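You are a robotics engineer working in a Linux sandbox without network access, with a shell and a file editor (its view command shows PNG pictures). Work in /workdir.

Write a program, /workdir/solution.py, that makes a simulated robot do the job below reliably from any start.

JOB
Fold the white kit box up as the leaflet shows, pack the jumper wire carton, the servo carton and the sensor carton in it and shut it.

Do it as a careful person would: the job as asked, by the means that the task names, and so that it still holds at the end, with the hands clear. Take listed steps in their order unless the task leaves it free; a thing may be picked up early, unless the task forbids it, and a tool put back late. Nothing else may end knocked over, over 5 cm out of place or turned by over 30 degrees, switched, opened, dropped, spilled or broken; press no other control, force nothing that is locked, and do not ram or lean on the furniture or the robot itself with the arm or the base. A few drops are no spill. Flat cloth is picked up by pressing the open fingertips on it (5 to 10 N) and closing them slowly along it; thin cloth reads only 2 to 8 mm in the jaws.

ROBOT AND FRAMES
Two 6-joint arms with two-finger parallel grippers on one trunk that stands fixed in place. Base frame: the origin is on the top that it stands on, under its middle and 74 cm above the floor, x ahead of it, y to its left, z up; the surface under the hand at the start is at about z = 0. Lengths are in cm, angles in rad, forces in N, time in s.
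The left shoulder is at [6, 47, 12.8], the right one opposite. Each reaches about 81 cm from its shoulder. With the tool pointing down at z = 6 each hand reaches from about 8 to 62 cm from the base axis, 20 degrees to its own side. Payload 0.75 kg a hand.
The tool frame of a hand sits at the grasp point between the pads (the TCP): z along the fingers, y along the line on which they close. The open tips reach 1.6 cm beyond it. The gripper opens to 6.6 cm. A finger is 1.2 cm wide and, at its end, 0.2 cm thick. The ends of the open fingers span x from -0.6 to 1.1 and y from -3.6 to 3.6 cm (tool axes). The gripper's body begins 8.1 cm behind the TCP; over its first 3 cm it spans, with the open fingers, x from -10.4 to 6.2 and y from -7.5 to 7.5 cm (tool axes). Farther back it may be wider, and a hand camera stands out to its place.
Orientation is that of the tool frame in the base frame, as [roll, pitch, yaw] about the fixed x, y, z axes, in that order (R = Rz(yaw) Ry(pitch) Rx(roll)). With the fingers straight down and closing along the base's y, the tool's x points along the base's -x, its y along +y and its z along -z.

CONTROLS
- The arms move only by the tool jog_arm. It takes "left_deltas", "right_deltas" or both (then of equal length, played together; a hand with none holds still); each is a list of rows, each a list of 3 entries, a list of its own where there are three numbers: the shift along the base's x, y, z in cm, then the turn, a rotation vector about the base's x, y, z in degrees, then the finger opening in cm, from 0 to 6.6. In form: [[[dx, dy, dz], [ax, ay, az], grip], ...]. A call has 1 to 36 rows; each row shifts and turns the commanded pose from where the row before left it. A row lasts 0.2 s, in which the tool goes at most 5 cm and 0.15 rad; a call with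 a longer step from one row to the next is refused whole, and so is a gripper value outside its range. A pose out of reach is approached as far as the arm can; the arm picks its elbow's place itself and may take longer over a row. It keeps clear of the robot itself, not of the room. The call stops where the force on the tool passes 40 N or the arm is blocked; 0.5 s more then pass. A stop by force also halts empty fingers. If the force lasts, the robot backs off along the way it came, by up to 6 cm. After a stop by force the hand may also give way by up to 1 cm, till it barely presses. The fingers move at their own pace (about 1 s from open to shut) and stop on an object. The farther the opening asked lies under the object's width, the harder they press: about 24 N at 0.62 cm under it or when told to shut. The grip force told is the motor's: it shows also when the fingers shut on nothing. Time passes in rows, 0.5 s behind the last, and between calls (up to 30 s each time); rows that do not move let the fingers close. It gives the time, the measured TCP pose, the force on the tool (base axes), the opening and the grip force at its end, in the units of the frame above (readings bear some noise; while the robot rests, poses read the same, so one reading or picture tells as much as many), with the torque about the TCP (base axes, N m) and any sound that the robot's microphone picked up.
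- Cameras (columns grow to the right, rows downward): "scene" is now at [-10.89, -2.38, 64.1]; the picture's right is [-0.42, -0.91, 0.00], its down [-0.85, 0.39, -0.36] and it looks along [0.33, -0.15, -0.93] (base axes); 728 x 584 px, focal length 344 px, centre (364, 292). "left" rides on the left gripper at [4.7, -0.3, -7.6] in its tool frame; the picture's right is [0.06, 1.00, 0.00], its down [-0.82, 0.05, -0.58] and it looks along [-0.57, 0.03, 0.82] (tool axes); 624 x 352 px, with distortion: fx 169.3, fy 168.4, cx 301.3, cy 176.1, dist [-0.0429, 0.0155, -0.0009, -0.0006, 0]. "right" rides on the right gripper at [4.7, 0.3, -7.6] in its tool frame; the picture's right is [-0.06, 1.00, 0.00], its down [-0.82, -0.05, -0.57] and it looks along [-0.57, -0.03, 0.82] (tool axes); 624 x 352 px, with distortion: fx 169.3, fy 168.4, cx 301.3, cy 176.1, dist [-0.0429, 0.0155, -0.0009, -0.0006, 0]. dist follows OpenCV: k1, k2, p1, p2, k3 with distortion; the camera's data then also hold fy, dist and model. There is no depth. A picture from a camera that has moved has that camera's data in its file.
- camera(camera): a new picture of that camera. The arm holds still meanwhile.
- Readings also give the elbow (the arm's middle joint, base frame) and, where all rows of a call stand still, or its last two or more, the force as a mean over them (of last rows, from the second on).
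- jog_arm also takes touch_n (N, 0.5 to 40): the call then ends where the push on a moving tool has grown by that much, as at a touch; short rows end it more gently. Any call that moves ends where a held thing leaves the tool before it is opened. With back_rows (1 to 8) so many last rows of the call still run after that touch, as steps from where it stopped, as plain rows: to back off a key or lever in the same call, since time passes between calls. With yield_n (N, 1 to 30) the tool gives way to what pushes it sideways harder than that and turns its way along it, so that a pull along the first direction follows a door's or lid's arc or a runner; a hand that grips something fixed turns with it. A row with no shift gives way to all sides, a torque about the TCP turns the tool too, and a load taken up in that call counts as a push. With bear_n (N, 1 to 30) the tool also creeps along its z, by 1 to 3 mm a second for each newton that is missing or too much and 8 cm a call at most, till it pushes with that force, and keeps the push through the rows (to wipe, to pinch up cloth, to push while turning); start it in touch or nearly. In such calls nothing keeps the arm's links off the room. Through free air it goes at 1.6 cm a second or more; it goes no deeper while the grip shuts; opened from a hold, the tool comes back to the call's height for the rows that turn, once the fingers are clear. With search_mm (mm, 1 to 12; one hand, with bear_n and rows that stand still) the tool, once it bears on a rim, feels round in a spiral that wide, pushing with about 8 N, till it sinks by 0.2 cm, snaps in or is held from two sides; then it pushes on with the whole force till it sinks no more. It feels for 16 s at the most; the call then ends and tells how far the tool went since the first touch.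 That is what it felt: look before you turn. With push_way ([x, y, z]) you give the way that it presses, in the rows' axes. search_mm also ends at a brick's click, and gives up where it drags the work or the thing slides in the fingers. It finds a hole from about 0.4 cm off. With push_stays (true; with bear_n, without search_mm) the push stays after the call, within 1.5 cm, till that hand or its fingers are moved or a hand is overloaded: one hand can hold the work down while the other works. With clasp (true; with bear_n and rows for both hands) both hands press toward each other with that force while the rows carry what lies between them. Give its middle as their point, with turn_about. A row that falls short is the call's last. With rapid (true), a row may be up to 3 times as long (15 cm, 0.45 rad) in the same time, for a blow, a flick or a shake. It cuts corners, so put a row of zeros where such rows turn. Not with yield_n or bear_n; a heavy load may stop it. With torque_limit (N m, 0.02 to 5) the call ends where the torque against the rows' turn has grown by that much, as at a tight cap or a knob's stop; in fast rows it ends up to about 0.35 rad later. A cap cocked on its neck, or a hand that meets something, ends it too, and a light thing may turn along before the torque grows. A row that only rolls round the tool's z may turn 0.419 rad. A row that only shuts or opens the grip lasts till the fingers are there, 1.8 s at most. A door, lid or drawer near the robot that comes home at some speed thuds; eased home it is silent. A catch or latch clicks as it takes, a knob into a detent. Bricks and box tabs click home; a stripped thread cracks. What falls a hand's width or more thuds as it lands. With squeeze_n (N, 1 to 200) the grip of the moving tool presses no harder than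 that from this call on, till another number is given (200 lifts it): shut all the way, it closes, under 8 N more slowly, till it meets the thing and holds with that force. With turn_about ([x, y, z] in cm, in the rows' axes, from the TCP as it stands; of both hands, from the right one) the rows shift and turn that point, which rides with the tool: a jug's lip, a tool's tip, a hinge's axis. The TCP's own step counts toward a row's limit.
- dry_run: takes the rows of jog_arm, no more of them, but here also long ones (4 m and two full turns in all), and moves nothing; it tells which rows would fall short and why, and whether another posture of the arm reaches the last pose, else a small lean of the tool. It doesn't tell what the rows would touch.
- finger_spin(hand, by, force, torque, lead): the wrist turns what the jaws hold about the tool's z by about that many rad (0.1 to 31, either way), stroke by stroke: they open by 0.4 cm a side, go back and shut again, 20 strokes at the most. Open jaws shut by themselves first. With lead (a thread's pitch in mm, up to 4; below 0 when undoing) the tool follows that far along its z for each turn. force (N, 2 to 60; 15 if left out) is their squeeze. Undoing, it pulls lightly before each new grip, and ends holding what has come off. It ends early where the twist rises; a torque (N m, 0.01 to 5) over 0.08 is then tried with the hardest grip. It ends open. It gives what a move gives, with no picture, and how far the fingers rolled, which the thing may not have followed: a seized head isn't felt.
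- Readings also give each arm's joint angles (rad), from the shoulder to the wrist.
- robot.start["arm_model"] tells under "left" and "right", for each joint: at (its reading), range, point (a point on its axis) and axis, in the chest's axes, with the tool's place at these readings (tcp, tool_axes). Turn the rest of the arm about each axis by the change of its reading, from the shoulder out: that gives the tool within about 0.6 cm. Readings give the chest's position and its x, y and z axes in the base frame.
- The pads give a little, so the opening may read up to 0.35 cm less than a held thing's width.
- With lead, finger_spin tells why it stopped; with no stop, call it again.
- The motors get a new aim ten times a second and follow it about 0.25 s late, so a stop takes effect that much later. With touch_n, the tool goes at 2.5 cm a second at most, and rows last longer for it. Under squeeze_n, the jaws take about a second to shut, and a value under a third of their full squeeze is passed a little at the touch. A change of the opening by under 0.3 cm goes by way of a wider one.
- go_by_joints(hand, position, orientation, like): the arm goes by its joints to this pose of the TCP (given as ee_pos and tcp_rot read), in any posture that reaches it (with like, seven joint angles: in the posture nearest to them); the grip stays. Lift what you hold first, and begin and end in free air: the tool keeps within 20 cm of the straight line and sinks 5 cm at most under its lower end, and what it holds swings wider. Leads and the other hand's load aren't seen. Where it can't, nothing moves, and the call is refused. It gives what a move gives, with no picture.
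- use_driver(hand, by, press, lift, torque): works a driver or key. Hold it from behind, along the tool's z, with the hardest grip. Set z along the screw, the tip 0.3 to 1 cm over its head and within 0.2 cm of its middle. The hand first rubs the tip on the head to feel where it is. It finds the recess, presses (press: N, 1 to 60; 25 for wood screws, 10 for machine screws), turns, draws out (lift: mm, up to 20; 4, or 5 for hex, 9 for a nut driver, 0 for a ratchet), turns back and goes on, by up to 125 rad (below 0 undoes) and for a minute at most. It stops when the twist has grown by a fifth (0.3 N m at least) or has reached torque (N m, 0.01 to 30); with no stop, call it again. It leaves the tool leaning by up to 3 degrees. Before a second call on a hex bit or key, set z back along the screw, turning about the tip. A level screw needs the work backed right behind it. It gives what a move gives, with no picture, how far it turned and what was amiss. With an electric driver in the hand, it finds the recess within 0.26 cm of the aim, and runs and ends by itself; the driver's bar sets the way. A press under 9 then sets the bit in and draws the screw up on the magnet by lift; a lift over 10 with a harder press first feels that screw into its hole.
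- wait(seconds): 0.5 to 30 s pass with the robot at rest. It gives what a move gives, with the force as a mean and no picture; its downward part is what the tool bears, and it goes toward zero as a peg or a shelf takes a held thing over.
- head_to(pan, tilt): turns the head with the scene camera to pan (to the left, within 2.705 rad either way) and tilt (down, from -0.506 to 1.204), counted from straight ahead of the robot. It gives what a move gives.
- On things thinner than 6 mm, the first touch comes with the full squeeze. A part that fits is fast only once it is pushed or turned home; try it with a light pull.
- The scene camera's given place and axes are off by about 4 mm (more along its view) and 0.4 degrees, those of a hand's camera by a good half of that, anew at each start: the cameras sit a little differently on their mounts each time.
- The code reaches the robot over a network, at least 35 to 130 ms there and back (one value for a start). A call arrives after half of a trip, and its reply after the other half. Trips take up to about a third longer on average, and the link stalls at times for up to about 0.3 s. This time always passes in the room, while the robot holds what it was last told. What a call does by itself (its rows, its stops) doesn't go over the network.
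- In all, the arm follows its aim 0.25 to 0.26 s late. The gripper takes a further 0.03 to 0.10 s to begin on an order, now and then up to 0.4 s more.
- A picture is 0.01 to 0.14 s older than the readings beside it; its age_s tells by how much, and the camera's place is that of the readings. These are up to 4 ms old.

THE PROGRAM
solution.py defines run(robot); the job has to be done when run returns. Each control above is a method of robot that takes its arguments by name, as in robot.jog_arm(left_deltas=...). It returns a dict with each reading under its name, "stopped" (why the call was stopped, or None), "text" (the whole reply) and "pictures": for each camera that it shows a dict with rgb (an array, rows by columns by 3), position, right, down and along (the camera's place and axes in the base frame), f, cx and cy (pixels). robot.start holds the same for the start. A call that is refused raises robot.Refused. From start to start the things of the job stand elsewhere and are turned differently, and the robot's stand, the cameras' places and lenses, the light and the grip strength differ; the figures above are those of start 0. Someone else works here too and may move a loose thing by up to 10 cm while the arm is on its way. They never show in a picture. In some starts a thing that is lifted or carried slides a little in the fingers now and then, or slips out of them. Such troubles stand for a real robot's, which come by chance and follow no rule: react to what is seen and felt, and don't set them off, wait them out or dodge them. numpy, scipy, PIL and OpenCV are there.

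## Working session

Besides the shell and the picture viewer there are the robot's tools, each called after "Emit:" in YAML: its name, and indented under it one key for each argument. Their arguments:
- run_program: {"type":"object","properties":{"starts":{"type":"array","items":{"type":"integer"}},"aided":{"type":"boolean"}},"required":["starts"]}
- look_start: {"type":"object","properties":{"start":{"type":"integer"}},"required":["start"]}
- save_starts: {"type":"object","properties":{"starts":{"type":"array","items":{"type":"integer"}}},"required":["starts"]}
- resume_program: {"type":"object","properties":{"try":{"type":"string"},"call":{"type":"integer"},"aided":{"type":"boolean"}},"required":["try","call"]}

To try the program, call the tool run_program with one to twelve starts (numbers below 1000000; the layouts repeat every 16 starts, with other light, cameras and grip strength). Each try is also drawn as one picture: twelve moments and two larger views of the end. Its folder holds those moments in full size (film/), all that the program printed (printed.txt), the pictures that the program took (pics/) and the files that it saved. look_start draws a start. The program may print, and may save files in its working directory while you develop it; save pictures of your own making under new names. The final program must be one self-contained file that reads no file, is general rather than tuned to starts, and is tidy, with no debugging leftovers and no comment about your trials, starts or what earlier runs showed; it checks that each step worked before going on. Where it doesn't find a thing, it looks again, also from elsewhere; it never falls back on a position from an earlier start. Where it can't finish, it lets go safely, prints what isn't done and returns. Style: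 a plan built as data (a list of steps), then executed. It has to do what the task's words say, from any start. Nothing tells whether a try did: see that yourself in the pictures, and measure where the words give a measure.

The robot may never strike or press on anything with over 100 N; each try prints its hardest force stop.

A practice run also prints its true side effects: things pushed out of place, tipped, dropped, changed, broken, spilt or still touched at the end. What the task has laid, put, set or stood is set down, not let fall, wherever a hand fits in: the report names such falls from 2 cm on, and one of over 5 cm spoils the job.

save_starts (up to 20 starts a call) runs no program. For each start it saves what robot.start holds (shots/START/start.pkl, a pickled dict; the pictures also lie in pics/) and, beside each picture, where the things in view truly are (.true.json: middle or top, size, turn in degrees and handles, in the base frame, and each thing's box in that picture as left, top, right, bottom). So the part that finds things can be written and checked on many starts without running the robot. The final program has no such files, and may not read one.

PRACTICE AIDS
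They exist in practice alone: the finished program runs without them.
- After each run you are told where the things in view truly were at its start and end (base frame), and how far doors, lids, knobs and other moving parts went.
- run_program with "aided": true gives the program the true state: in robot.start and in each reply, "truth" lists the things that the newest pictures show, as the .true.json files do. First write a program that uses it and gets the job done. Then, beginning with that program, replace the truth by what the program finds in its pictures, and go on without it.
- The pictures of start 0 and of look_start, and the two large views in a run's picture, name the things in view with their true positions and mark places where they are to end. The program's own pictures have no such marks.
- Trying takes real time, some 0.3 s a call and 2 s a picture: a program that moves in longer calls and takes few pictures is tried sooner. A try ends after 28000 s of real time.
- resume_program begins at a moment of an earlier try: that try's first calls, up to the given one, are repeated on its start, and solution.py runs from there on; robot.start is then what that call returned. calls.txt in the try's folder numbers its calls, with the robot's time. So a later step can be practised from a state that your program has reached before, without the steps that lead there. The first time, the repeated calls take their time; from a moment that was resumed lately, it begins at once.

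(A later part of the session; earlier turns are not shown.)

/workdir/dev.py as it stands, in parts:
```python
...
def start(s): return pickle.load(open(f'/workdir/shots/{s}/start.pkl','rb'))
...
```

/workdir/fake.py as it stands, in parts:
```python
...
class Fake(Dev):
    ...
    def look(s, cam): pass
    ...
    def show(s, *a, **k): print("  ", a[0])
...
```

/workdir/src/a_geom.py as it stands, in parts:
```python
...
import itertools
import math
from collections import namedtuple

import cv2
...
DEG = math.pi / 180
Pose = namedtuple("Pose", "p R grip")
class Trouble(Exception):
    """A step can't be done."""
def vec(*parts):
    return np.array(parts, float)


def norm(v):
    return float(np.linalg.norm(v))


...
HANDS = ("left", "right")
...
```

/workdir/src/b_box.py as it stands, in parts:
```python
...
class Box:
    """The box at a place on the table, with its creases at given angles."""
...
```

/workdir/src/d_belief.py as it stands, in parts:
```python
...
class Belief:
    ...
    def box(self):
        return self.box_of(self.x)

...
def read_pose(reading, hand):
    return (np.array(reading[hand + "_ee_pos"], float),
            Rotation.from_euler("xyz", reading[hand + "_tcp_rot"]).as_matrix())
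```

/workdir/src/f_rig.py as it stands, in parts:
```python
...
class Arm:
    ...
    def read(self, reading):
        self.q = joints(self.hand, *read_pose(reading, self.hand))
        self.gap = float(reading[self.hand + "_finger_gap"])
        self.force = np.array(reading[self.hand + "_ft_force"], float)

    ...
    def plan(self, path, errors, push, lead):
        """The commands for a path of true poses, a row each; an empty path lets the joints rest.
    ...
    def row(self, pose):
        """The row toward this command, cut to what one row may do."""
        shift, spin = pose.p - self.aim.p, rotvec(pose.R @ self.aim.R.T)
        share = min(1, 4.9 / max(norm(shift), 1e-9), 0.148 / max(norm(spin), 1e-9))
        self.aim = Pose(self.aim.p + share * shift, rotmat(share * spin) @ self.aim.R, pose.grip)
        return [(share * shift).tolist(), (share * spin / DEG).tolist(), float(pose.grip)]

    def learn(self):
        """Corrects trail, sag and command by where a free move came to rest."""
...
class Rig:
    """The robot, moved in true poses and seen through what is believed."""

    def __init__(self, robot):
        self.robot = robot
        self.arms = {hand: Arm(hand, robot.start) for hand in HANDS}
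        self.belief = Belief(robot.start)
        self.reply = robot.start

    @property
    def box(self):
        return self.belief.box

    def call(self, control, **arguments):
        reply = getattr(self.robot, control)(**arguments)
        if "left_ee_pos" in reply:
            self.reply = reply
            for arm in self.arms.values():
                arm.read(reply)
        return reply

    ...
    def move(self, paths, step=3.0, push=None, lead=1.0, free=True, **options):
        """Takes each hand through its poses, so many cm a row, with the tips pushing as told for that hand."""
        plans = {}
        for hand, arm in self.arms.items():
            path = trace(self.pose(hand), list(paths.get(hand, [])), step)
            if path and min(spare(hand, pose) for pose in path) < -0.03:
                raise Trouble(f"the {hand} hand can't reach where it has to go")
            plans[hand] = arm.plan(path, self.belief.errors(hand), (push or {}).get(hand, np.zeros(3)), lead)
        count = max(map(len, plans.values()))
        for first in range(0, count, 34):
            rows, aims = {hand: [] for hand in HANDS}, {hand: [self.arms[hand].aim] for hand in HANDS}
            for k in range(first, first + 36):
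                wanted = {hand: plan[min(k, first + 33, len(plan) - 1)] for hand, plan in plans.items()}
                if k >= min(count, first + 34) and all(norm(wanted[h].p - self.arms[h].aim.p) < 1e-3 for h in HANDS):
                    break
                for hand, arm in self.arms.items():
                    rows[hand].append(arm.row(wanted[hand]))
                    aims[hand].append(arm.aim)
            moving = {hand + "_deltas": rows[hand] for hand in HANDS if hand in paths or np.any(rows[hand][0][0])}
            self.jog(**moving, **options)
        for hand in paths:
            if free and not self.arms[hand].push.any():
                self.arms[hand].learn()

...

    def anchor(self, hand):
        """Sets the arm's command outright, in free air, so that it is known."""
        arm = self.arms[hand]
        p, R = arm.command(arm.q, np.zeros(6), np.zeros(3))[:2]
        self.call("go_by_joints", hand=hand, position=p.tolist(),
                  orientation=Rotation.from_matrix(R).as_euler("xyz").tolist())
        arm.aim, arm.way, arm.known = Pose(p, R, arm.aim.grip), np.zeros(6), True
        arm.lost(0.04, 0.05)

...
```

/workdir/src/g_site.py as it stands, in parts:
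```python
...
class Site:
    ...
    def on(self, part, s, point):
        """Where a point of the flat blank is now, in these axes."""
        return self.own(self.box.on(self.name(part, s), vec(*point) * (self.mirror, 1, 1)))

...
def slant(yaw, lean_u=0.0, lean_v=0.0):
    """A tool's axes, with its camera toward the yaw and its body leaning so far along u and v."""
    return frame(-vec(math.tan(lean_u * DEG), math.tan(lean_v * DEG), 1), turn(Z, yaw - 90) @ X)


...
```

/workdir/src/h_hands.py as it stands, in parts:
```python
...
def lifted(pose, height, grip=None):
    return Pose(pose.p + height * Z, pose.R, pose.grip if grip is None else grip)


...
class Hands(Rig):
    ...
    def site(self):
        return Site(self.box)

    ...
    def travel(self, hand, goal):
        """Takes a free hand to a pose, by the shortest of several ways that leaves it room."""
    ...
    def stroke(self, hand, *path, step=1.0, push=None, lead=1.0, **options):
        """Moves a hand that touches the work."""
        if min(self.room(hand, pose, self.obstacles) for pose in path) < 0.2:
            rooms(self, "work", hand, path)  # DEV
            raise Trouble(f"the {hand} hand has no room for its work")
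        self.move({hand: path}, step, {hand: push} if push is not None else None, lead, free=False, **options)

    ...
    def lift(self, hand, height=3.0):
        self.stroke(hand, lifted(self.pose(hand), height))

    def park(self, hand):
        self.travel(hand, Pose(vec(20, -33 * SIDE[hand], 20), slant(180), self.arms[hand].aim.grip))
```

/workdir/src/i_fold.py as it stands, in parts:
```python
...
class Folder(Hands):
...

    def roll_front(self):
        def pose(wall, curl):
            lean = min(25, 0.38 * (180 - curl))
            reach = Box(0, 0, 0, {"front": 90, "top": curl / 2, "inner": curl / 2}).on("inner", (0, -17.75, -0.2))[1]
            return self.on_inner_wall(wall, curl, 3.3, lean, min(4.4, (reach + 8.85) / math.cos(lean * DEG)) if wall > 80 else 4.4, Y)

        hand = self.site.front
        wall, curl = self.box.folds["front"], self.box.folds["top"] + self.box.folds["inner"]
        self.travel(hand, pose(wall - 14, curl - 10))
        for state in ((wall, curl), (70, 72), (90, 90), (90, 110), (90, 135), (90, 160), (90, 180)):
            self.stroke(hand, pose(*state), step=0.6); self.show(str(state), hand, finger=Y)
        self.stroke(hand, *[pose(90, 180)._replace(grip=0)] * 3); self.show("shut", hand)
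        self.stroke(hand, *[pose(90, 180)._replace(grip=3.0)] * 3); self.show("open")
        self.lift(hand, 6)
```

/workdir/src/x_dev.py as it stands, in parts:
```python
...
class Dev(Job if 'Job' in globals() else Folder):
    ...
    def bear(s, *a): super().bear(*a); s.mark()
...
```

Emit:
resume_program:
  try: "043_start13"
  call: 56
  aided: true

```text
start 13: the program ran to its end; ended at 460 s after 93 calls; force stops 0; side effects: pack box is still touched; picture: runs/044_start13/film.png
truly, at the start (base frame, cm): white kit box middle [18.2, 14.4, 0.2], turned -1.0 degrees; jumper wire carton middle [11.3, -16.4, 0.9], turned -61.0 degrees; white kit box inside top [18.2, 14.6, 0.3], turned -1.0 degrees; servo carton middle [1.3, -18.0, 1.0], turned -139.0 degrees; sensor carton middle [31.7, -15.8, 1.0], turned 161.0 degrees; box leaflet middle [48.7, 17.8, 13.3], turned -70.0 degrees; white kit box right side middle [29.9, 14.3, 0.2], turned to 0.0 degrees (shut 90.0, open 0.0); white kit box right front ear middle [29.8, 3.0, 0.2], turned to -0.0 degrees (shut 90.0, open 0.0); white kit box inner wall middle [18.0, -2.5, 0.2], turned to -0.0 degrees (shut 90.0, open 0.0); white kit box right back ear middle [30.1, 25.5, 0.2], turned to 0.0 degrees (shut 90.0, open 0.0); white kit box front wall middle [18.1, 3.2, 0.2], turned to -0.0 degrees (shut 90.0, open 0.0); white kit box wall top middle [18.0, 0.3, 0.2], turned to -0.0 degrees (shut 90.0, open 0.0); white kit box back wall middle [18.4, 25.7, 0.2], turned to -0.0 degrees (shut 90.0, open 0.0); label printer power button middle [48.1, -40.2, 8.3], slid to -0.0 (shut 0.0, open 0.2); white kit box right lid wing middle [29.2, 36.6, 0.2], turned to 0.0 degrees (shut 90.0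, open 0.0); white kit box left side middle [6.5, 14.6, 0.2], turned to 0.0 degrees (shut 90.0, open 0.0)
truly, at the end (base frame, cm): white kit box middle [22.1, 8.9, 0.2], turned 2.0 degrees; jumper wire carton middle [11.3, -16.4, 0.9], turned -61.0 degrees; white kit box inside top [22.1, 9.1, 0.3], turned 2.0 degrees; servo carton middle [1.3, -18.0, 1.0], turned -139.0 degrees; sensor carton middle [31.7, -15.8, 1.0], turned 161.0 degrees; white kit box back wall middle [21.7, 20.1, 0.2], turned to 0.3 degrees (shut 90.0, open 0.0); white kit box left back ear middle [15.6, 17.1, 2.7], turned to 89.3 degrees (shut 90.0, open 0.0); white kit box right back ear middle [28.1, 17.4, 2.6], turned to 89.3 degrees (shut 90.0, open 0.0); white kit box left side middle [13.0, 8.6, 2.7], turned to 90.9 degrees (shut 90.0, open 0.0); white kit box right side middle [31.2, 9.2, 2.7], turned to 90.9 degrees (shut 90.0, open 0.0); white kit box left front ear middle [16.1, 0.4, 2.7], turned to 89.4 degrees (shut 90.0, open 0.0); white kit box right front ear middle [28.5, 0.7, 2.7], turned to 89.4 degrees (shut 90.0, open 0.0); white kit box front wall middle [22.4, -1.7, 1.8], turned to 40.6 degrees (shut 90.0, open 0.0); white kit box lid middle [21.4, 30.8, 0.2], turned to -0.4 degrees (shut 90.0, open 0.0); white kit box inner wall middle [22.4, -3.2, 6.4], turned to 57.2 degrees (shut 90.0, open 0.0); white kit box wall top middle [22.4, -3.8, 3.8], turned to 12.7 degrees (shut 90.0, open 0.0)
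truly, parts that move: white kit box right side turns from 90 (shut) to 0 (open) degrees: 0 at the start, 0 to 160.5 on the way, 90.9 at the end; white kit box right front ear turns from 90 (shut) to 0 (open) degrees: -0 at the start, -77.2 to 151.3 on the way, 89.4 at the end; white kit box inner wall turns from 90 (shut) to 0 (open) degrees: -0 at the start, -0.1 to 134.6 on the way, 57.2 at the end; white kit box right back ear turns from 90 (shut) to 0 (open) degrees: 0 at the start, -77.2 to 149.8 on the way, 89.3 at the end; white kit box front wall turns from 90 (shut) to 0 (open) degrees: -0 at the start, -0.1 to 91.2 on the way, 40.6 at the end; white kit box wall top turns from 90 (shut) to 0 (open) degrees: -0 at the start, -0.1 to 41.9 on the way, 12.7 at the end; white kit box back wall turns from 90 (shut) to 0 (open) degrees: -0 at the start, -0.6 to 0.6 on the way, 0.3 at the end; label printer power button slides from 0 (shut) to 2 (open) mm: -0 at the start, -0 to -0 on the way, -0 at the end
```

```bash
cd /workdir; ./last
```

```text
== /workdir/runs/044_start13
resumed 160.8 161.0
   hold room 3.1 [-3.   -6.    0.49]
#61 174s pinched (17.7,14.7,-2.0,t0)   |l [11.96 11.27  2.86] F=[0 2 3] g=0.2
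#64 183s top (17.6,14.9,-1.0,t0) S+=87.1 be+=148.2  |l [7.05 4.58 2.85] F=[-7  8 -2] g=0.2
#67 209s off (17.6,14.9,0.0,t0) be+=89.6 
   hold room 3.2 [ 3.   -6.    0.49]
#74 223s pinched (17.6,14.8,0.0,t0) S-=91.8  |l [-11.58  11.79   2.81] F=[-2  0  6] g=0.2
#77 231s top (17.6,15.0,-1.0,t0) S-=87.1 be-=148.7 fe-=-32.8  |l [-6.99  4.53  2.89] F=[ 1  8 -6] g=0.2
#80 257s off (17.4,15.0,-1.0,t0) be-=89.6 fe-=-30.6 
#85 274s BACK EARS (17.4,14.8,-1.0,t0)  
#90 286s SHIFT (21.8,9.1,2.0,t0) S+=89.3 
   hold room 1.8 [-0.    6.    0.58]
#95 301s pinched (21.9,8.8,2.0,t0)   |r [ 12.08 -11.4    2.85] F=[0 3 7] g=0.2
#98 310s top (21.9,8.8,2.0,t0) fe+=150.9  |r [ 7.61 -5.37  2.89] F=[-14 -30  -2] g=0.2
#101 335s off (22.0,8.8,2.0,t0) fe+=90.6 
   hold room 1.7 [-0.    4.    0.58]
#109 352s pinched (22.0,8.8,2.0,t0)   |r [-10.94 -12.04   2.88] F=[ 2  2 10] g=0.2
#112 361s top (22.0,8.8,2.0,t0) fe-=151.1  |r [-6.92 -5.13  3.06] F=[ -4 -28   3] g=0.2
#115 387s off (22.0,8.9,2.0,t0) fe-=91.0 
#119 398s FRONT EARS (21.8,9.0,2.0,t0)  
   hold room 1.7 [0.   4.   0.58]
#129 415s pressed [-0.05 -0.47 -0.15] 0.03 0.01 -0.02 -0.04 (22.0,8.9,2.0,t0)   |r [ -0.39 -19.44  -0.01] F=[ -4 -34   7] g=6.6 |l [-0.24  4.2   0.52] F=[-4  8 20] g=0.0
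#130 418s arc (22.0,8.9,2.0,t0) I=67.4 T=15.9  |r [ -0.36 -15.19   5.11] F=[ -6 -18   2] g=6.6
#132 421s ajar (22.0,8.9,2.0,t0) I=23.1 T=1.6 
#133 427s over (22.0,8.9,2.0,t0) I=76.2 F=90.5 T=16.8  |r [-0.14 -4.09  5.69] F=[ -6 -16   3] g=3.0
#135 434s off (22.0,8.9,2.0,t0) I=37.2 F=34.0 T=4.4 
#138 437s (np.float64(33.985569667308496), np.float64(41.307385224680615)) (22.0,8.9,2.0,t0) I=35.3 F=40.7  |r [ -0.32 -14.23   6.41] F=[ -6 -10  -1] g=4.4
#139 440s (70, 72) (22.0,8.9,2.0,t0) I=45.2 F=84.5 T=6.5  |r [-0.28 -7.77  7.56] F=[ -6 -15  -1] g=4.4
#140 442s (90, 90) (22.0,8.9,2.0,t0) fe+=99.3 I=72.8 F=90.8 T=12.8 fe-=99.3  |r [-0.19 -4.83  6.17] F=[ -8 -23   6] g=4.5
#141 443s (90, 110) (22.0,8.9,2.0,t0) fe+=105.0 I=84.7 T=14.5 fe-=105.1  |r [-0.14 -4.85  5.24] F=[ 1 -5 16] g=4.5
#142 444s (90, 135) (22.0,8.9,2.0,t0) fe+=110.5 I=93.9 T=17.2 S-=88.4 fe-=109.0  |r [-0.1  -5.47  4.6 ] F=[ -9 -30  14] g=3.6
#143 446s (90, 160) (22.0,8.9,2.0,t0) S+=90.7 fe+=91.5 I=134.6 T=13.7 S-=90.7 fe-=91.4  |r [ 0.05 -6.74  2.82] F=[ -6 -22   8] g=2.3
#144 448s (90, 180) (22.0,8.9,2.0,t0) fe+=90.2 I=132.9 T=30.6 fe-=90.2  |r [ 0.04 -7.48  2.49] F=[ -5 -18   8] g=1.5
#145 449s shut (22.0,8.9,2.0,t0) I=129.1 T=41.9  |r [ 0.03 -8.4   2.48] F=[ -5 -19   9] g=1.1
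#146 450s open (22.0,8.9,2.0,t0) I=123.2 F=88.9 T=30.3 
#149 459s done (22.1,8.9,2.0,t0) I=57.2 F=40.6 T=12.7 
```

```bash
cd /workdir
python3 - <<'E'
s=open('src/i_fold.py').read()
a=s.index('    def roll_front(')
new='''    def roll_front(self):
        """Wipes a narrow fork down over the front wall: one finger backs it, the other turns the inner wall in."""
        def pose(wall, top, inner, along, lean):
            shape = Box(0, 0, 0, {"front": wall, "top": top, "inner": inner})
            tip = shape.on("inner", (self.middle, -14.45 - along, -0.2))
            gap = max(1.0, (tip[1] + 8.9) / math.cos(lean * DEG))
            return self.site.pose(tip, slant(0, 0, -lean), gap, Y)

        hand, folds = self.site.front, self.box.folds
        wall, top, inner = (folds[name] for name in ("front", "top", "inner"))
        self.travel(hand, pose(wall - 16, top, inner, 1.0, 25))
        for state in ((wall, top, inner, 1, 25), (65, top, inner, 1, 25), (90, 10, 45, 1, 25), (90, 50, 45, 1, 25), (90, 90, 45, 1, 25), (90, 90, 65, 1.6, 18), (90, 90, 80, 2.2, 8), (90, 90, 90, 2.8, 0)):
            self.stroke(hand, pose(*state), step=0.6); self.show(str(np.round(state)), hand, finger=Y)
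        last = pose(*state)
        self.stroke(hand, *[last._replace(grip=0)] * 4); self.show("shut", hand)
        self.stroke(hand, *[lifted(last, -0.6, 0)] * 3, push=-8 * Z); self.show("down", hand)
        self.stroke(hand, *[last._replace(grip=3.0)] * 4); self.show("open")
        self.lift(hand, 6)
'''
open('src/i_fold.py','w').write(s[:a]+new)
E
cat > exp/e17.py <<'E'
def experiment(A):
    S = A.site; F, L = S.front, S.back
    A.look(F); A.roll_front(); A.look(F); A.park(F); A.lift(L); A.park(L); A.look("scene"); A.show("done")
E
cp runs/044_start13/state.pkl state.pkl; ./mk e17; python3 fake.py e17 044 434 2>&1 | tail -3
```

```text
   open
   done
ok 0.5 s
```

Emit:
resume_program:
  try: "044_start13"
  call: 135
  aided: true

```text
start 13: the program ran to its end; ended at 445 s after 8 calls; force stops 0; side effects: pack box is still touched; pack box roll is still touched; pack box inner is still touched; picture: runs/045_start13/film.png
truly, at the start (base frame, cm): white kit box middle [18.2, 14.4, 0.2], turned -1.0 degrees; jumper wire carton middle [11.3, -16.4, 0.9], turned -61.0 degrees; white kit box inside top [18.2, 14.6, 0.3], turned -1.0 degrees; servo carton middle [1.3, -18.0, 1.0], turned -139.0 degrees; sensor carton middle [31.7, -15.8, 1.0], turned 161.0 degrees; box leaflet middle [48.7, 17.8, 13.3], turned -70.0 degrees; white kit box right side middle [29.9, 14.3, 0.2], turned to 0.0 degrees (shut 90.0, open 0.0); white kit box right front ear middle [29.8, 3.0, 0.2], turned to -0.0 degrees (shut 90.0, open 0.0); white kit box inner wall middle [18.0, -2.5, 0.2], turned to -0.0 degrees (shut 90.0, open 0.0); white kit box right back ear middle [30.1, 25.5, 0.2], turned to 0.0 degrees (shut 90.0, open 0.0); white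 kit box front wall middle [18.1, 3.2, 0.2], turned to -0.0 degrees (shut 90.0, open 0.0); white kit box wall top middle [18.0, 0.3, 0.2], turned to -0.0 degrees (shut 90.0, open 0.0); white kit box back wall middle [18.4, 25.7, 0.2], turned to -0.0 degrees (shut 90.0, open 0.0); label printer power button middle [48.1, -40.2, 8.3], slid to -0.0 (shut 0.0, open 0.2); white kit box right lid wing middle [29.2, 36.6, 0.2], turned to 0.0 degrees (shut 90.0, open 0.0); white kit box left side middle [6.5, 14.6, 0.2], turned to 0.0 degrees (shut 90.0, open 0.0)
truly, at the end (base frame, cm): white kit box middle [22.0, 8.9, 0.2], turned 2.0 degrees; jumper wire carton middle [11.3, -16.4, 0.9], turned -61.0 degrees; white kit box inside top [22.0, 9.1, 0.3], turned 2.0 degrees; servo carton middle [1.3, -18.0, 1.0], turned -139.0 degrees; sensor carton middle [31.7, -15.8, 1.0], turned 161.0 degrees; white kit box inner wall middle [22.3, 0.6, 8.4], turned to -4.3 degrees (shut 90.0, open 0.0); white kit box wall top middle [22.3, 0.4, 5.6], turned to 6.6 degrees (shut 90.0, open 0.0); white kit box front wall middle [22.3, 0.3, 2.7], turned to 91.1 degrees (shut 90.0, open 0.0); white kit box back wall middle [21.7, 20.1, 0.2], turned to 0.2 degrees (shut 90.0, open 0.0); white kit box left back ear middle [15.4, 17.1, 2.8], turned to 89.3 degrees (shut 90.0, open 0.0); white kit box right back ear middle [28.1, 17.5, 2.7], turned to 89.3 degrees (shut 90.0, open 0.0); white kit box left front ear middle [15.8, 1.3, 2.8], turned to 106.6 degrees (shut 90.0, open 0.0); white kit box left side middle [12.8, 8.6, 2.7], turned to 87.8 degrees (shut 90.0, open 0.0); white kit box right side middle [31.2, 9.2, 2.7], turned to 89.6 degrees (shut 90.0, open 0.0); white kit box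 lid middle [21.4, 30.8, 0.2], turned to -0.2 degrees (shut 90.0, open 0.0); white kit box left lid wing middle [10.7, 30.9, 0.2], turned to 0.3 degrees (shut 90.0, open 0.0)
truly, parts that move: white kit box right side turns from 90 (shut) to 0 (open) degrees: 0 at the start, 0 to 93.5 on the way, 89.6 at the end; white kit box right front ear turns from 90 (shut) to 0 (open) degrees: -0 at the start, -44.1 to 151.3 on the way, 106.7 at the end; white kit box inner wall turns from 90 (shut) to 0 (open) degrees: -0 at the start, -12.9 to 76.8 on the way, -4.3 at the end; white kit box right back ear turns from 90 (shut) to 0 (open) degrees: 0 at the start, -45.1 to 149.8 on the way, 89.3 at the end; white kit box front wall turns from 90 (shut) to 0 (open) degrees: -0 at the start, -0.1 to 91.5 on the way, 91.1 at the end; white kit box wall top turns from 90 (shut) to 0 (open) degrees: -0 at the start, -0.1 to 16.8 on the way, 6.6 at the end; white kit box back wall turns from 90 (shut) to 0 (open) degrees: -0 at the start, -0.6 to 0.3 on the way, 0.2 at the end; label printer power button slides from 0 (shut) to 2 (open) mm: -0 at the start, -0 to -0 on the way, -0 at the end
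```

```bash
cd /workdir; ./last
```

```text
== /workdir/runs/045_start13
resumed 433.5 433.5
#139 437s [34.  4. 37.  1. 25.] (22.0,8.9,2.0,t0) I=35.5 F=30.8  |r [ -0.32 -13.86   4.03] F=[-1 -2 -9] g=1.0
#140 439s [65.  4. 37.  1. 25.] (22.0,8.9,2.0,t0) I=20.0 F=59.1 T=2.3  |r [ -0.36 -11.03   6.18] F=[ -6 -15  -1] g=1.1
#141 440s [90 10 45  1 25] (22.0,8.9,2.0,t0) I=-9.8 F=90.5  |r [-0.23 -7.88  6.71] F=[ -8 -18   1] g=1.2
#142 442s [90 50 45  1 25] (22.0,8.9,2.0,t0) fe+=110.3 I=-6.6 T=6.8 fe-=110.4  |r [-0.22 -6.85  6.74] F=[ -7 -16  11] g=2.1
#143 444s [90 90 45  1 25] (22.0,8.9,2.0,t0) fe+=117.0 I=-12.9 T=12.2 fe-=116.8  |r [-0.15 -6.75  6.78] F=[ -2 -12  33] g=2.1
   ! 444.8 ['stopped in row 3 (right hand): the held thing left the tool; the commanded pose is now the measured one']
elf.show(str(np.round(state)), hand, finger=Y)
  File "solution.py", line 865, in stroke
    self.move({hand: path}, step, {hand: push} if push is not None else None, lead, free=False, **options)
  File "solution.py", line 1123, in move
    ok = super().move(*a, **k); s.mark(); return ok
  File "solution.py", line 709, in move
    self.jog(**moving, **options)
  File "solution.py", line 720, in jog
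    raise Trouble(f"a move was stopped ({stopped})")
<run_path>.Trouble: a move was stopped (stopped in row 3 (right hand): the held thing left the tool; the commanded pose is now the measured one)
```

```bash
cd /workdir; python3 - <<'E'
s=open('src/i_fold.py').read()
s=s.replace('''        self.travel(hand, pose(wall - 16, top, inner, 1.0, 25))
        for state in ((wall, top, inner, 1, 25), (65,''','''        start = pose(wall, top, inner, 1.0, 25)
        self.travel(hand, start._replace(p=start.p - 3 * self.site.R @ Y))
        for state in ((wall, top, inner, 1, 25), (65,''')
open('src/i_fold.py','w').write(s)
E
cp runs/044_start13/state.pkl state.pkl; ./mk e17
```

```text
(no output)
```

Emit:
resume_program:
  try: "044_start13"
  call: 135
  aided: true

```text
start 13: the program ran to its end; ended at 445 s after 8 calls; force stops 0; side effects: pack box is still touched; pack box roll is still touched; pack box inner is still touched; picture: runs/046_start13/film.png
truly, at the start (base frame, cm): white kit box middle [18.2, 14.4, 0.2], turned -1.0 degrees; jumper wire carton middle [11.3, -16.4, 0.9], turned -61.0 degrees; white kit box inside top [18.2, 14.6, 0.3], turned -1.0 degrees; servo carton middle [1.3, -18.0, 1.0], turned -139.0 degrees; sensor carton middle [31.7, -15.8, 1.0], turned 161.0 degrees; box leaflet middle [48.7, 17.8, 13.3], turned -70.0 degrees; white kit box right side middle [29.9, 14.3, 0.2], turned to 0.0 degrees (shut 90.0, open 0.0); white kit box right front ear middle [29.8, 3.0, 0.2], turned to -0.0 degrees (shut 90.0, open 0.0); white kit box inner wall middle [18.0, -2.5, 0.2], turned to -0.0 degrees (shut 90.0, open 0.0); white kit box right back ear middle [30.1, 25.5, 0.2], turned to 0.0 degrees (shut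 90.0, open 0.0); white kit box front wall middle [18.1, 3.2, 0.2], turned to -0.0 degrees (shut 90.0, open 0.0); white kit box wall top middle [18.0, 0.3, 0.2], turned to -0.0 degrees (shut 90.0, open 0.0); white kit box back wall middle [18.4, 25.7, 0.2], turned to -0.0 degrees (shut 90.0, open 0.0); label printer power button middle [48.1, -40.2, 8.3], slid to -0.0 (shut 0.0, open 0.2); white kit box right lid wing middle [29.2, 36.6, 0.2], turned to 0.0 degrees (shut 90.0, open 0.0); white kit box left side middle [6.5, 14.6, 0.2], turned to 0.0 degrees (shut 90.0, open 0.0)
truly, at the end (base frame, cm): white kit box middle [22.1, 9.0, 0.2], turned 2.0 degrees; jumper wire carton middle [11.3, -16.4, 0.9], turned -61.0 degrees; white kit box inside top [22.1, 9.1, 0.3], turned 2.0 degrees; servo carton middle [1.3, -18.0, 1.0], turned -139.0 degrees; sensor carton middle [31.7, -15.8, 1.0], turned 161.0 degrees; white kit box inner wall middle [22.4, 0.6, 8.4], turned to -7.4 degrees (shut 90.0, open 0.0); white kit box wall top middle [22.4, 0.5, 5.6], turned to 7.8 degrees (shut 90.0, open 0.0); white kit box front wall middle [22.4, 0.4, 2.7], turned to 91.2 degrees (shut 90.0, open 0.0); white kit box back wall middle [21.7, 20.2, 0.2], turned to 0.2 degrees (shut 90.0, open 0.0); white kit box left back ear middle [15.4, 17.1, 2.8], turned to 89.3 degrees (shut 90.0, open 0.0); white kit box right back ear middle [28.1, 17.5, 2.7], turned to 89.3 degrees (shut 90.0, open 0.0); white kit box left front ear middle [15.9, 1.4, 2.8], turned to 109.0 degrees (shut 90.0, open 0.0); white kit box left side middle [12.9, 8.7, 2.7], turned to 87.7 degrees (shut 90.0, open 0.0); white kit box right side middle [31.3, 9.3, 2.7], turned to 89.5 degrees (shut 90.0, open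 0.0); white kit box lid middle [21.4, 30.9, 0.2], turned to -0.2 degrees (shut 90.0, open 0.0); white kit box left lid wing middle [10.7, 30.9, 0.2], turned to 0.3 degrees (shut 90.0, open 0.0)
truly, parts that move: white kit box right side turns from 90 (shut) to 0 (open) degrees: 0 at the start, 0 to 90 on the way, 89.5 at the end; white kit box right front ear turns from 90 (shut) to 0 (open) degrees: -0 at the start, -0 to 117 on the way, 109 at the end; white kit box inner wall turns from 90 (shut) to 0 (open) degrees: -0 at the start, -14.6 to 37.2 on the way, -7.4 at the end; white kit box right back ear turns from 90 (shut) to 0 (open) degrees: 0 at the start, 0 to 89.3 on the way, 89.3 at the end; white kit box front wall turns from 90 (shut) to 0 (open) degrees: -0 at the start, -0 to 91.5 on the way, 91.2 at the end; white kit box wall top turns from 90 (shut) to 0 (open) degrees: -0 at the start, -0 to 7.8 on the way, 7.8 at the end; white kit box back wall turns from 90 (shut) to 0 (open) degrees: -0 at the start, -0 to 0.2 on the way, 0.2 at the end; label printer power button slides from 0 (shut) to 2 (open) mm: -0 at the start, -0 to -0 on the way, -0 at the end
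```

```bash
cd /workdir; ./last
```

```text
== /workdir/runs/046_start13
resumed 433.5 433.5
#139 437s [34.  4. 37.  1. 25.] (22.0,8.9,2.0,t0) I=32.7 F=31.8  |r [ -0.28 -13.88   4.09] F=[ -6 -12  -1] g=1.0
#140 439s [65.  4. 37.  1. 25.] (22.0,8.9,2.0,t0) I=19.7 F=59.1  |r [ -0.33 -11.01   6.11] F=[ -7 -15  -1] g=1.1
#141 441s [90 10 45  1 25] (22.0,8.9,2.0,t0) I=-9.9 F=90.5  |r [-0.24 -7.87  6.68] F=[ -6 -19   1] g=1.2
#142 442s [90 50 45  1 25] (22.1,8.9,2.0,t0) fe+=113.1 fe-=113.1  |r [-0.26 -6.84  6.67] F=[ -6 -18  13] g=2.0
#143 444s [90 90 45  1 25] (22.1,8.9,2.0,t0) fe+=117.0 I=-14.6 fe-=116.8  |r [-0.21 -6.68  6.73] F=[ -3 -12  33] g=2.0
   ! 444.9 ['stopped in row 3 (right hand): the held thing left the tool; the commanded pose is now the measured one']
elf.show(str(np.round(state)), hand, finger=Y)
  File "solution.py", line 865, in stroke
    self.move({hand: path}, step, {hand: push} if push is not None else None, lead, free=False, **options)
  File "solution.py", line 1124, in move
    ok = super().move(*a, **k); s.mark(); return ok
  File "solution.py", line 709, in move
    self.jog(**moving, **options)
  File "solution.py", line 720, in jog
    raise Trouble(f"a move was stopped ({stopped})")
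<run_path>.Trouble: a move was stopped (stopped in row 3 (right hand): the held thing left the tool; the commanded pose is now the measured one)
```

```bash
cd /workdir; cat > exp/e17.py <<'E'
def experiment(A):
    S = A.site; F, L = S.front, S.back
    A.lift(F, 4); A.look(F); A.show("up", F); A.roll_front(); A.look(F); A.park(F); A.lift(L); A.park(L); A.look("scene"); A.show("done")
E
cp runs/044_start13/state.pkl state.pkl; ./mk e17
```

```text
(no output)
```

Emit:
resume_program:
  try: "044_start13"
  call: 135
  aided: true

```text
start 13: the program ran to its end; ended at 448 s after 10 calls; force stops 1, the hardest at 40 N; side effects: pack box front is still touched; pack box roll is still touched; pack box inner is still touched; picture: runs/047_start13/film.png
truly, at the start (base frame, cm): white kit box middle [18.2, 14.4, 0.2], turned -1.0 degrees; jumper wire carton middle [11.3, -16.4, 0.9], turned -61.0 degrees; white kit box inside top [18.2, 14.6, 0.3], turned -1.0 degrees; servo carton middle [1.3, -18.0, 1.0], turned -139.0 degrees; sensor carton middle [31.7, -15.8, 1.0], turned 161.0 degrees; box leaflet middle [48.7, 17.8, 13.3], turned -70.0 degrees; white kit box right side middle [29.9, 14.3, 0.2], turned to 0.0 degrees (shut 90.0, open 0.0); white kit box right front ear middle [29.8, 3.0, 0.2], turned to -0.0 degrees (shut 90.0, open 0.0); white kit box inner wall middle [18.0, -2.5, 0.2], turned to -0.0 degrees (shut 90.0, open 0.0); white kit box right back ear middle [30.1, 25.5, 0.2], turned to 0.0 degrees (shut 90.0, open 0.0); white kit box front wall middle [18.1, 3.2, 0.2], turned to -0.0 degrees (shut 90.0, open 0.0); white kit box wall top middle [18.0, 0.3, 0.2], turned to -0.0 degrees (shut 90.0, open 0.0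); white kit box back wall middle [18.4, 25.7, 0.2], turned to -0.0 degrees (shut 90.0, open 0.0); label printer power button middle [48.1, -40.2, 8.3], slid to -0.0 (shut 0.0, open 0.2); white kit box right lid wing middle [29.2, 36.6, 0.2], turned to 0.0 degrees (shut 90.0, open 0.0); white kit box left side middle [6.5, 14.6, 0.2], turned to 0.0 degrees (shut 90.0, open 0.0)
truly, at the end (base frame, cm): white kit box middle [22.0, 8.9, 0.2], turned 2.0 degrees; jumper wire carton middle [11.3, -16.4, 0.9], turned -61.0 degrees; white kit box inside top [22.0, 9.1, 0.3], turned 2.0 degrees; servo carton middle [1.3, -18.0, 1.0], turned -139.0 degrees; sensor carton middle [31.7, -15.8, 1.0], turned 161.0 degrees; white kit box wall top middle [22.3, 0.4, 5.6], turned to 13.9 degrees (shut 90.0, open 0.0); white kit box inner wall middle [22.2, 2.9, 5.3], turned to 89.7 degrees (shut 90.0, open 0.0); white kit box front wall middle [22.3, 0.3, 2.7], turned to 91.0 degrees (shut 90.0, open 0.0); white kit box back wall middle [21.7, 20.1, 0.2], turned to 0.2 degrees (shut 90.0, open 0.0); white kit box left back ear middle [15.4, 17.1, 2.8], turned to 89.3 degrees (shut 90.0, open 0.0); white kit box right back ear middle [28.1, 17.4, 2.7], turned to 89.3 degrees (shut 90.0, open 0.0); white kit box left side middle [12.8, 8.6, 2.7], turned to 87.8 degrees (shut 90.0, open 0.0); white kit box right side middle [31.2, 9.2, 2.7], turned to 89.6 degrees (shut 90.0, open 0.0); white kit box lid middle [21.4, 30.8, 0.2], turned to -0.2 degrees (shut 90.0, open 0.0); white kit box left lid wing middle [10.7, 30.8, 0.2], turned to 0.3 degrees (shut 90.0, open 0.0); white kit box right lid wing middle [32.1, 31.5, 0.2], turned to 0.1 degrees (shut 90.0, open 0.0)
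truly, parts that move: white kit box right side turns from 90 (shut) to 0 (open) degrees: 0 at the start, 0 to 90 on the way, 89.6 at the end; white kit box right front ear turns from 90 (shut) to 0 (open) degrees: -0 at the start, -0 to 112.6 on the way, 107.3 at the end; white kit box inner wall turns from 90 (shut) to 0 (open) degrees: -0 at the start, -0 to 89.7 on the way, 89.7 at the end; white kit box right back ear turns from 90 (shut) to 0 (open) degrees: 0 at the start, 0 to 89.3 on the way, 89.3 at the end; white kit box front wall turns from 90 (shut) to 0 (open) degrees: -0 at the start, -0 to 91.3 on the way, 91 at the end; white kit box wall top turns from 90 (shut) to 0 (open) degrees: -0 at the start, -0 to 13.9 on the way, 13.9 at the end; white kit box back wall turns from 90 (shut) to 0 (open) degrees: -0 at the start, -0 to 0.2 on the way, 0.2 at the end; label printer power button slides from 0 (shut) to 2 (open) mm: -0 at the start, -0 to -0 on the way, -0 at the end
```

```bash
cd /workdir; ./last
```

```text
== /workdir/runs/047_start13
resumed 433.5 433.5
#138 435s up (22.0,8.9,2.0,t0) I=35.4 F=38.2  |r [ -0.2  -15.27   9.01] F=[-1 -1 -8] g=3.0
#140 438s [38.  4. 35.  1. 25.] (22.0,8.9,2.0,t0) I=36.9 F=43.9  |r [ -0.36 -13.57   4.45] F=[ -5 -12  -1] g=1.0
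#141 440s [65.  4. 35.  1. 25.] (22.0,8.9,2.0,t0) F=67.8  |r [ -0.29 -11.02   6.13] F=[ -6 -13  -2] g=1.0
#142 442s [90 10 45  1 25] (22.0,8.9,2.0,t0) I=48.8 F=90.5  |r [-0.21 -7.94  6.5 ] F=[ -7 -17   0] g=1.1
#143 443s [90 50 45  1 25] (22.0,8.9,2.0,t0) I=69.4  |r [-0.19 -7.05  6.1 ] F=[ -4 -17   5] g=2.0
#144 444s [90 90 45  1 25] (22.0,8.9,2.0,t0) fe+=112.6 fe-=112.6  |r [-0.12 -6.91  6.09] F=[-2 -6 26] g=2.1
#145 446s [90. 90. 65.  2. 18.] (22.0,8.9,2.0,t0) I=78.9  |r [-0.19 -6.9   5.8 ] F=[-10 -29  18] g=2.0
   ! 448.0 ['stopped in row 5 (right hand): the force on the tool passed its limit at 40 N (the readings are from after the stop); the commanded pose is now the me']
lution.py", line 865, in stroke
    self.move({hand: path}, step, {hand: push} if push is not None else None, lead, free=False, **options)
  File "solution.py", line 1124, in move
    ok = super().move(*a, **k); s.mark(); return ok
  File "solution.py", line 709, in move
    self.jog(**moving, **options)
  File "solution.py", line 720, in jog
    raise Trouble(f"a move was stopped ({stopped})")
<run_path>.Trouble: a move was stopped (stopped in row 5 (right hand): the force on the tool passed its limit at 40 N (the readings are from after the stop); the commanded pose is now the measured one)
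```

```bash
cd /workdir
python3 - <<'E'
s=open('src/i_fold.py').read()
a=s.index('    def roll_front(')
new='''    def roll_front(self):
        """One finger backs the front wall while the other turns the inner wall in; a light pinch then draws it down."""
        def pose(wall, top, inner, along, lean):
            shape = Box(0, 0, 0, {"front": wall, "top": top, "inner": inner})
            tip = shape.on("inner", (self.middle, -14.45 - along, -0.2))
            gap = np.clip((tip[1] + 9.0) / math.cos(lean * DEG), 1.2, 4.6) if wall > 80 else 4.4
            return self.site.pose(tip, slant(0, 0, -lean), gap, Y)

        hand, folds = self.site.front, self.box.folds
        wall, top, inner = (folds[name] for name in ("front", "top", "inner"))
        self.travel(hand, pose(wall - 16, top, inner - 10, 3.3, 25))
        for state in ((wall, top, inner, 3.3, 25), (70, 15, 50, 3.3, 25), (90, 20, 70, 3.3, 25), (90, 25, 90, 3.3, 25), (90, 25, 110, 3.3, 17), (90, 25, 130, 3.3, 8), (90, 35, 135, 3.0, 0)):
            self.stroke(hand, pose(*state), step=0.6); self.show(str(np.round(state)), hand, finger=Y)
        last = self.site.pose(vec(self.middle, -8.3, 2.9), slant(0), 0)
        for force in (8, 13, 20):
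            self.stroke(hand, *[last] * 4, squeeze_n=force); self.show("shut", hand)
            for k in range(3):
                self.bear(hand, -7 * Z); self.show("down", hand)
                if self.arms[hand].force[2] > 28: break
            if self.box.folds["top"] > 80: break
        self.stroke(hand, *[last._replace(grip=3.0)] * 4, squeeze_n=200); self.show("open")
        self.lift(hand, 6)
'''
open('src/i_fold.py','w').write(s[:a]+new)
E
cp runs/044_start13/state.pkl state.pkl; ./mk e17
```

```text
(no output)
```

Emit:
resume_program:
  try: "044_start13"
  call: 135
  aided: true

```text
start 13: the program ran to its end; ended at 447 s after 9 calls; force stops 0; side effects: pack box front is still touched; pack box inner is still touched; picture: runs/048_start13/film.png
truly, at the start (base frame, cm): white kit box middle [18.2, 14.4, 0.2], turned -1.0 degrees; jumper wire carton middle [11.3, -16.4, 0.9], turned -61.0 degrees; white kit box inside top [18.2, 14.6, 0.3], turned -1.0 degrees; servo carton middle [1.3, -18.0, 1.0], turned -139.0 degrees; sensor carton middle [31.7, -15.8, 1.0], turned 161.0 degrees; box leaflet middle [48.7, 17.8, 13.3], turned -70.0 degrees; white kit box right side middle [29.9, 14.3, 0.2], turned to 0.0 degrees (shut 90.0, open 0.0); white kit box right front ear middle [29.8, 3.0, 0.2], turned to -0.0 degrees (shut 90.0, open 0.0); white kit box inner wall middle [18.0, -2.5, 0.2], turned to -0.0 degrees (shut 90.0, open 0.0); white kit box right back ear middle [30.1, 25.5, 0.2], turned to 0.0 degrees (shut 90.0, open 0.0); white kit box front wall middle [18.1, 3.2, 0.2], turned to -0.0 degrees (shut 90.0, open 0.0); white kit box wall top middle [18.0, 0.3, 0.2], turned to -0.0 degrees (shut 90.0,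 open 0.0); white kit box back wall middle [18.4, 25.7, 0.2], turned to -0.0 degrees (shut 90.0, open 0.0); label printer power button middle [48.1, -40.2, 8.3], slid to -0.0 (shut 0.0, open 0.2); white kit box right lid wing middle [29.2, 36.6, 0.2], turned to 0.0 degrees (shut 90.0, open 0.0); white kit box left side middle [6.5, 14.6, 0.2], turned to 0.0 degrees (shut 90.0, open 0.0)
truly, at the end (base frame, cm): white kit box middle [22.0, 8.9, 0.2], turned 2.0 degrees; jumper wire carton middle [11.3, -16.4, 0.9], turned -61.0 degrees; white kit box inside top [22.0, 9.1, 0.3], turned 2.0 degrees; servo carton middle [1.3, -18.0, 1.0], turned -139.0 degrees; sensor carton middle [31.7, -15.8, 1.0], turned 161.0 degrees; white kit box wall top middle [22.3, 0.1, 5.6], turned to 12.0 degrees (shut 90.0, open 0.0); white kit box inner wall middle [22.3, 1.8, 4.0], turned to 129.4 degrees (shut 90.0, open 0.0); white kit box front wall middle [22.3, 0.2, 2.7], turned to 88.0 degrees (shut 90.0, open 0.0); white kit box back wall middle [21.7, 20.1, 0.2], turned to 0.2 degrees (shut 90.0, open 0.0); white kit box left back ear middle [15.5, 17.1, 2.7], turned to 89.3 degrees (shut 90.0, open 0.0); white kit box right back ear middle [28.1, 17.4, 2.7], turned to 89.3 degrees (shut 90.0, open 0.0); white kit box left side middle [12.9, 8.6, 2.7], turned to 90.2 degrees (shut 90.0, open 0.0); white kit box right side middle [31.2, 9.2, 2.7], turned to 90.6 degrees (shut 90.0, open 0.0); white kit box lid middle [21.4, 30.8, 0.2], turned to -0.2 degrees (shut 90.0, open 0.0); white kit box left lid wing middle [10.7, 30.8, 0.2], turned to 0.3 degrees (shut 90.0, open 0.0); white kit box lid flap middle [21.1, 41.1, 0.2], turned to 0.0 degrees (shut 90.0, open 0.0)
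truly, parts that move: white kit box right side turns from 90 (shut) to 0 (open) degrees: 0 at the start, 0 to 90.6 on the way, 90.6 at the end; white kit box right front ear turns from 90 (shut) to 0 (open) degrees: -0 at the start, -0 to 108.1 on the way, 89.5 at the end; white kit box inner wall turns from 90 (shut) to 0 (open) degrees: -0 at the start, -0 to 129.4 on the way, 129.4 at the end; white kit box right back ear turns from 90 (shut) to 0 (open) degrees: 0 at the start, 0 to 89.3 on the way, 89.3 at the end; white kit box front wall turns from 90 (shut) to 0 (open) degrees: -0 at the start, -0 to 91.1 on the way, 88 at the end; white kit box wall top turns from 90 (shut) to 0 (open) degrees: -0 at the start, -0 to 12 on the way, 12 at the end; white kit box back wall turns from 90 (shut) to 0 (open) degrees: -0 at the start, -0 to 0.2 on the way, 0.2 at the end; label printer power button slides from 0 (shut) to 2 (open) mm: -0 at the start, -0 to -0 on the way, -0 at the end
```

```bash
cd /workdir; ./last
```

```text
== /workdir/runs/048_start13
resumed 433.5 433.5
#138 435s up (22.0,8.9,2.0,t0) I=35.4 F=38.2  |r [ -0.2  -15.27   9.01] F=[-1 -1 -8] g=3.0
#140 438s [38.  4. 35.  3. 25.] (22.0,8.9,2.0,t0) F=41.7  |r [ -0.29 -14.09   6.64] F=[ -5 -11  -1] g=4.4
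#141 441s [70. 15. 50.  3. 25.] (22.0,8.9,2.0,t0) I=44.8 F=79.8  |r [-0.27 -8.27  7.85] F=[ -7 -15  -2] g=4.4
#142 443s [90. 20. 70.  3. 25.] (22.0,8.9,2.0,t0) I=72.0 F=90.5  |r [-0.15 -5.02  6.24] F=[ -9 -21   4] g=4.3
#143 444s [90. 25. 90.  3. 25.] (22.0,8.9,2.0,t0) fe+=99.5 I=85.9 fe-=99.6  |r [-0.02 -5.11  5.27] F=[ 0 -4 14] g=4.3
#144 446s [ 90.  25. 110.   3.  17.] (22.0,8.9,2.0,t0) fe+=108.1 I=96.4 S-=88.3 fe-=107.1  |r [-0.09 -5.7   4.65] F=[ -8 -23  11] g=3.4
   ! 447.4 ['stopped in row 3 (right hand): the held thing left the tool; the commanded pose is now the measured one']
elf.show(str(np.round(state)), hand, finger=Y)
  File "solution.py", line 865, in stroke
    self.move({hand: path}, step, {hand: push} if push is not None else None, lead, free=False, **options)
  File "solution.py", line 1127, in move
    ok = super().move(*a, **k); s.mark(); return ok
  File "solution.py", line 709, in move
    self.jog(**moving, **options)
  File "solution.py", line 720, in jog
    raise Trouble(f"a move was stopped ({stopped})")
<run_path>.Trouble: a move was stopped (stopped in row 3 (right hand): the held thing left the tool; the commanded pose is now the measured one)
```

```bash
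cd /workdir; python3 - <<'E'
s=open('src/f_rig.py').read()
a=s.index('        count = max(map(len, plans.values()))'); b=s.index('    def anchor(')
new='''        count, first = max(map(len, plans.values())), 0
        while first < count:
            rows, last = {hand: [] for hand in HANDS}, min(count, first + 34)
            for k in range(first, first + 36):
                wanted = {hand: plan[min(k, last - 1, len(plan) - 1)] for hand, plan in plans.items()}
                if k >= last and all(norm(wanted[h].p - self.arms[h].aim.p) < 1e-3 for h in HANDS):
                    break
                for hand, arm in self.arms.items():
                    rows[hand].append(arm.row(wanted[hand]))
            moving = {hand + "_deltas": rows[hand] for hand in HANDS if hand in paths or np.any(rows[hand][0][0])}
            cut = self.jog(**moving, **options)
            first = min(first + cut - 1, count - 1) if cut else last
        for hand in paths:
            if free and not self.arms[hand].push.any():
                self.arms[hand].learn()

    def jog(self, **arguments):
        """Plays rows. If card that springs out of the fingers cuts them short, gives the number of that row."""
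        stopped = self.call("jog_arm", **arguments)["stopped"]
        if not stopped:
            return 0
        for hand, arm in self.arms.items():
            arm.aim, arm.known = Pose(*read_pose(self.reply, hand), arm.aim.grip), False
        if "left the tool" in stopped and not self.load:
            return int(re.search(r"\\d+", stopped).group())
        for arm in self.arms.values():
            arm.way, arm.push = np.zeros(6), np.zeros(3)
        raise Trouble(f"a move was stopped ({stopped})")

'''
s=s[:a]+new+s[b:]
s=s.replace('''    """The robot, moved in true poses and seen through what is believed."""
''','''    """The robot, moved in true poses and seen through what is believed."""

    load = None  # the carton in the fingers
''')
open('src/f_rig.py','w').write(s)
s=open('src/a_geom.py').read().replace('import math\n','import math\nimport re\n');open('src/a_geom.py','w').write(s)
E
cp runs/044_start13/state.pkl state.pkl; ./mk e17
```

```text
(no output)
```

Emit:
resume_program:
  try: "044_start13"
  call: 135
  aided: true

```text
start 13: the program ran to its end; ended at 483 s after 34 calls; force stops 0; side effects: none; picture: runs/049_start13/film.png
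truly, at the start (base frame, cm): white kit box middle [18.2, 14.4, 0.2], turned -1.0 degrees; jumper wire carton middle [11.3, -16.4, 0.9], turned -61.0 degrees; white kit box inside top [18.2, 14.6, 0.3], turned -1.0 degrees; servo carton middle [1.3, -18.0, 1.0], turned -139.0 degrees; sensor carton middle [31.7, -15.8, 1.0], turned 161.0 degrees; box leaflet middle [48.7, 17.8, 13.3], turned -70.0 degrees; white kit box right side middle [29.9, 14.3, 0.2], turned to 0.0 degrees (shut 90.0, open 0.0); white kit box right front ear middle [29.8, 3.0, 0.2], turned to -0.0 degrees (shut 90.0, open 0.0); white kit box inner wall middle [18.0, -2.5, 0.2], turned to -0.0 degrees (shut 90.0, open 0.0); white kit box right back ear middle [30.1, 25.5, 0.2], turned to 0.0 degrees (shut 90.0, open 0.0); white kit box front wall middle [18.1, 3.2, 0.2], turned to -0.0 degrees (shut 90.0, open 0.0); white kit box wall top middle [18.0, 0.3, 0.2], turned to -0.0 degrees (shut 90.0, open 0.0); white kit box back wall middle [18.4, 25.7, 0.2], turned to -0.0 degrees (shut 90.0, open 0.0); label printer power button middle [48.1, -40.2, 8.3], slid to -0.0 (shut 0.0, open 0.2); white kit box right lid wing middle [29.2, 36.6, 0.2], turned to 0.0 degrees (shut 90.0, open 0.0); white kit box left side middle [6.5, 14.6, 0.2], turned to 0.0 degrees (shut 90.0, open 0.0)
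truly, at the end (base frame, cm): white kit box middle [22.0, 9.0, 0.2], turned 2.0 degrees; jumper wire carton middle [11.3, -16.4, 0.9], turned -61.0 degrees; white kit box inside top [22.0, 9.2, 0.3], turned 2.0 degrees; servo carton middle [1.3, -18.0, 1.0], turned -139.0 degrees; sensor carton middle [31.7, -15.8, 1.0], turned 161.0 degrees; white kit box lid middle [21.3, 30.9, 0.2], turned to 0.0 degrees (shut 90.0, open 0.0); white kit box lid flap middle [21.0, 41.2, 0.2], turned to 0.0 degrees (shut 90.0, open 0.0); white kit box left lid wing middle [10.6, 30.9, 0.2], turned to 0.3 degrees (shut 90.0, open 0.0); white kit box right lid wing middle [32.0, 31.6, 0.2], turned to 0.1 degrees (shut 90.0, open 0.0); white kit box back wall middle [21.7, 20.2, 0.2], turned to -0.0 degrees (shut 90.0, open 0.0); white kit box left back ear middle [15.5, 17.2, 2.7], turned to 89.2 degrees (shut 90.0, open 0.0); white kit box right back ear middle [28.0, 17.6, 2.7], turned to 89.3 degrees (shut 90.0, open 0.0); white kit box left side middle [12.9, 8.7, 2.7], turned to 90.6 degrees (shut 90.0, open 0.0); white kit box right side middle [31.2, 9.3, 2.7], turned to 90.7 degrees (shut 90.0, open 0.0); label printer power button middle [48.1, -40.2, 8.3], slid to -0.0 (shut 0.0, open 0.2); white kit box wall top middle [22.4, -3.0, 4.4], turned to 6.0 degrees (shut 90.0, open 0.0)
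truly, parts that move: white kit box right side turns from 90 (shut) to 0 (open) degrees: 0 at the start, 0 to 90.7 on the way, 90.7 at the end; white kit box right front ear turns from 90 (shut) to 0 (open) degrees: -0 at the start, -0 to 109.6 on the way, 89.3 at the end; white kit box inner wall turns from 90 (shut) to 0 (open) degrees: -0 at the start, -0 to 139.4 on the way, 82.6 at the end; white kit box right back ear turns from 90 (shut) to 0 (open) degrees: 0 at the start, 0 to 89.3 on the way, 89.3 at the end; white kit box front wall turns from 90 (shut) to 0 (open) degrees: -0 at the start, -0 to 91.2 on the way, 51.5 at the end; white kit box wall top turns from 90 (shut) to 0 (open) degrees: -0 at the start, -0 to 6 on the way, 6 at the end; white kit box back wall turns from 90 (shut) to 0 (open) degrees: -0 at the start, -0 to 1.9 on the way, -0 at the end; label printer power button slides from 0 (shut) to 2 (open) mm: -0 at the start, -0 to -0 on the way, -0 at the end
```

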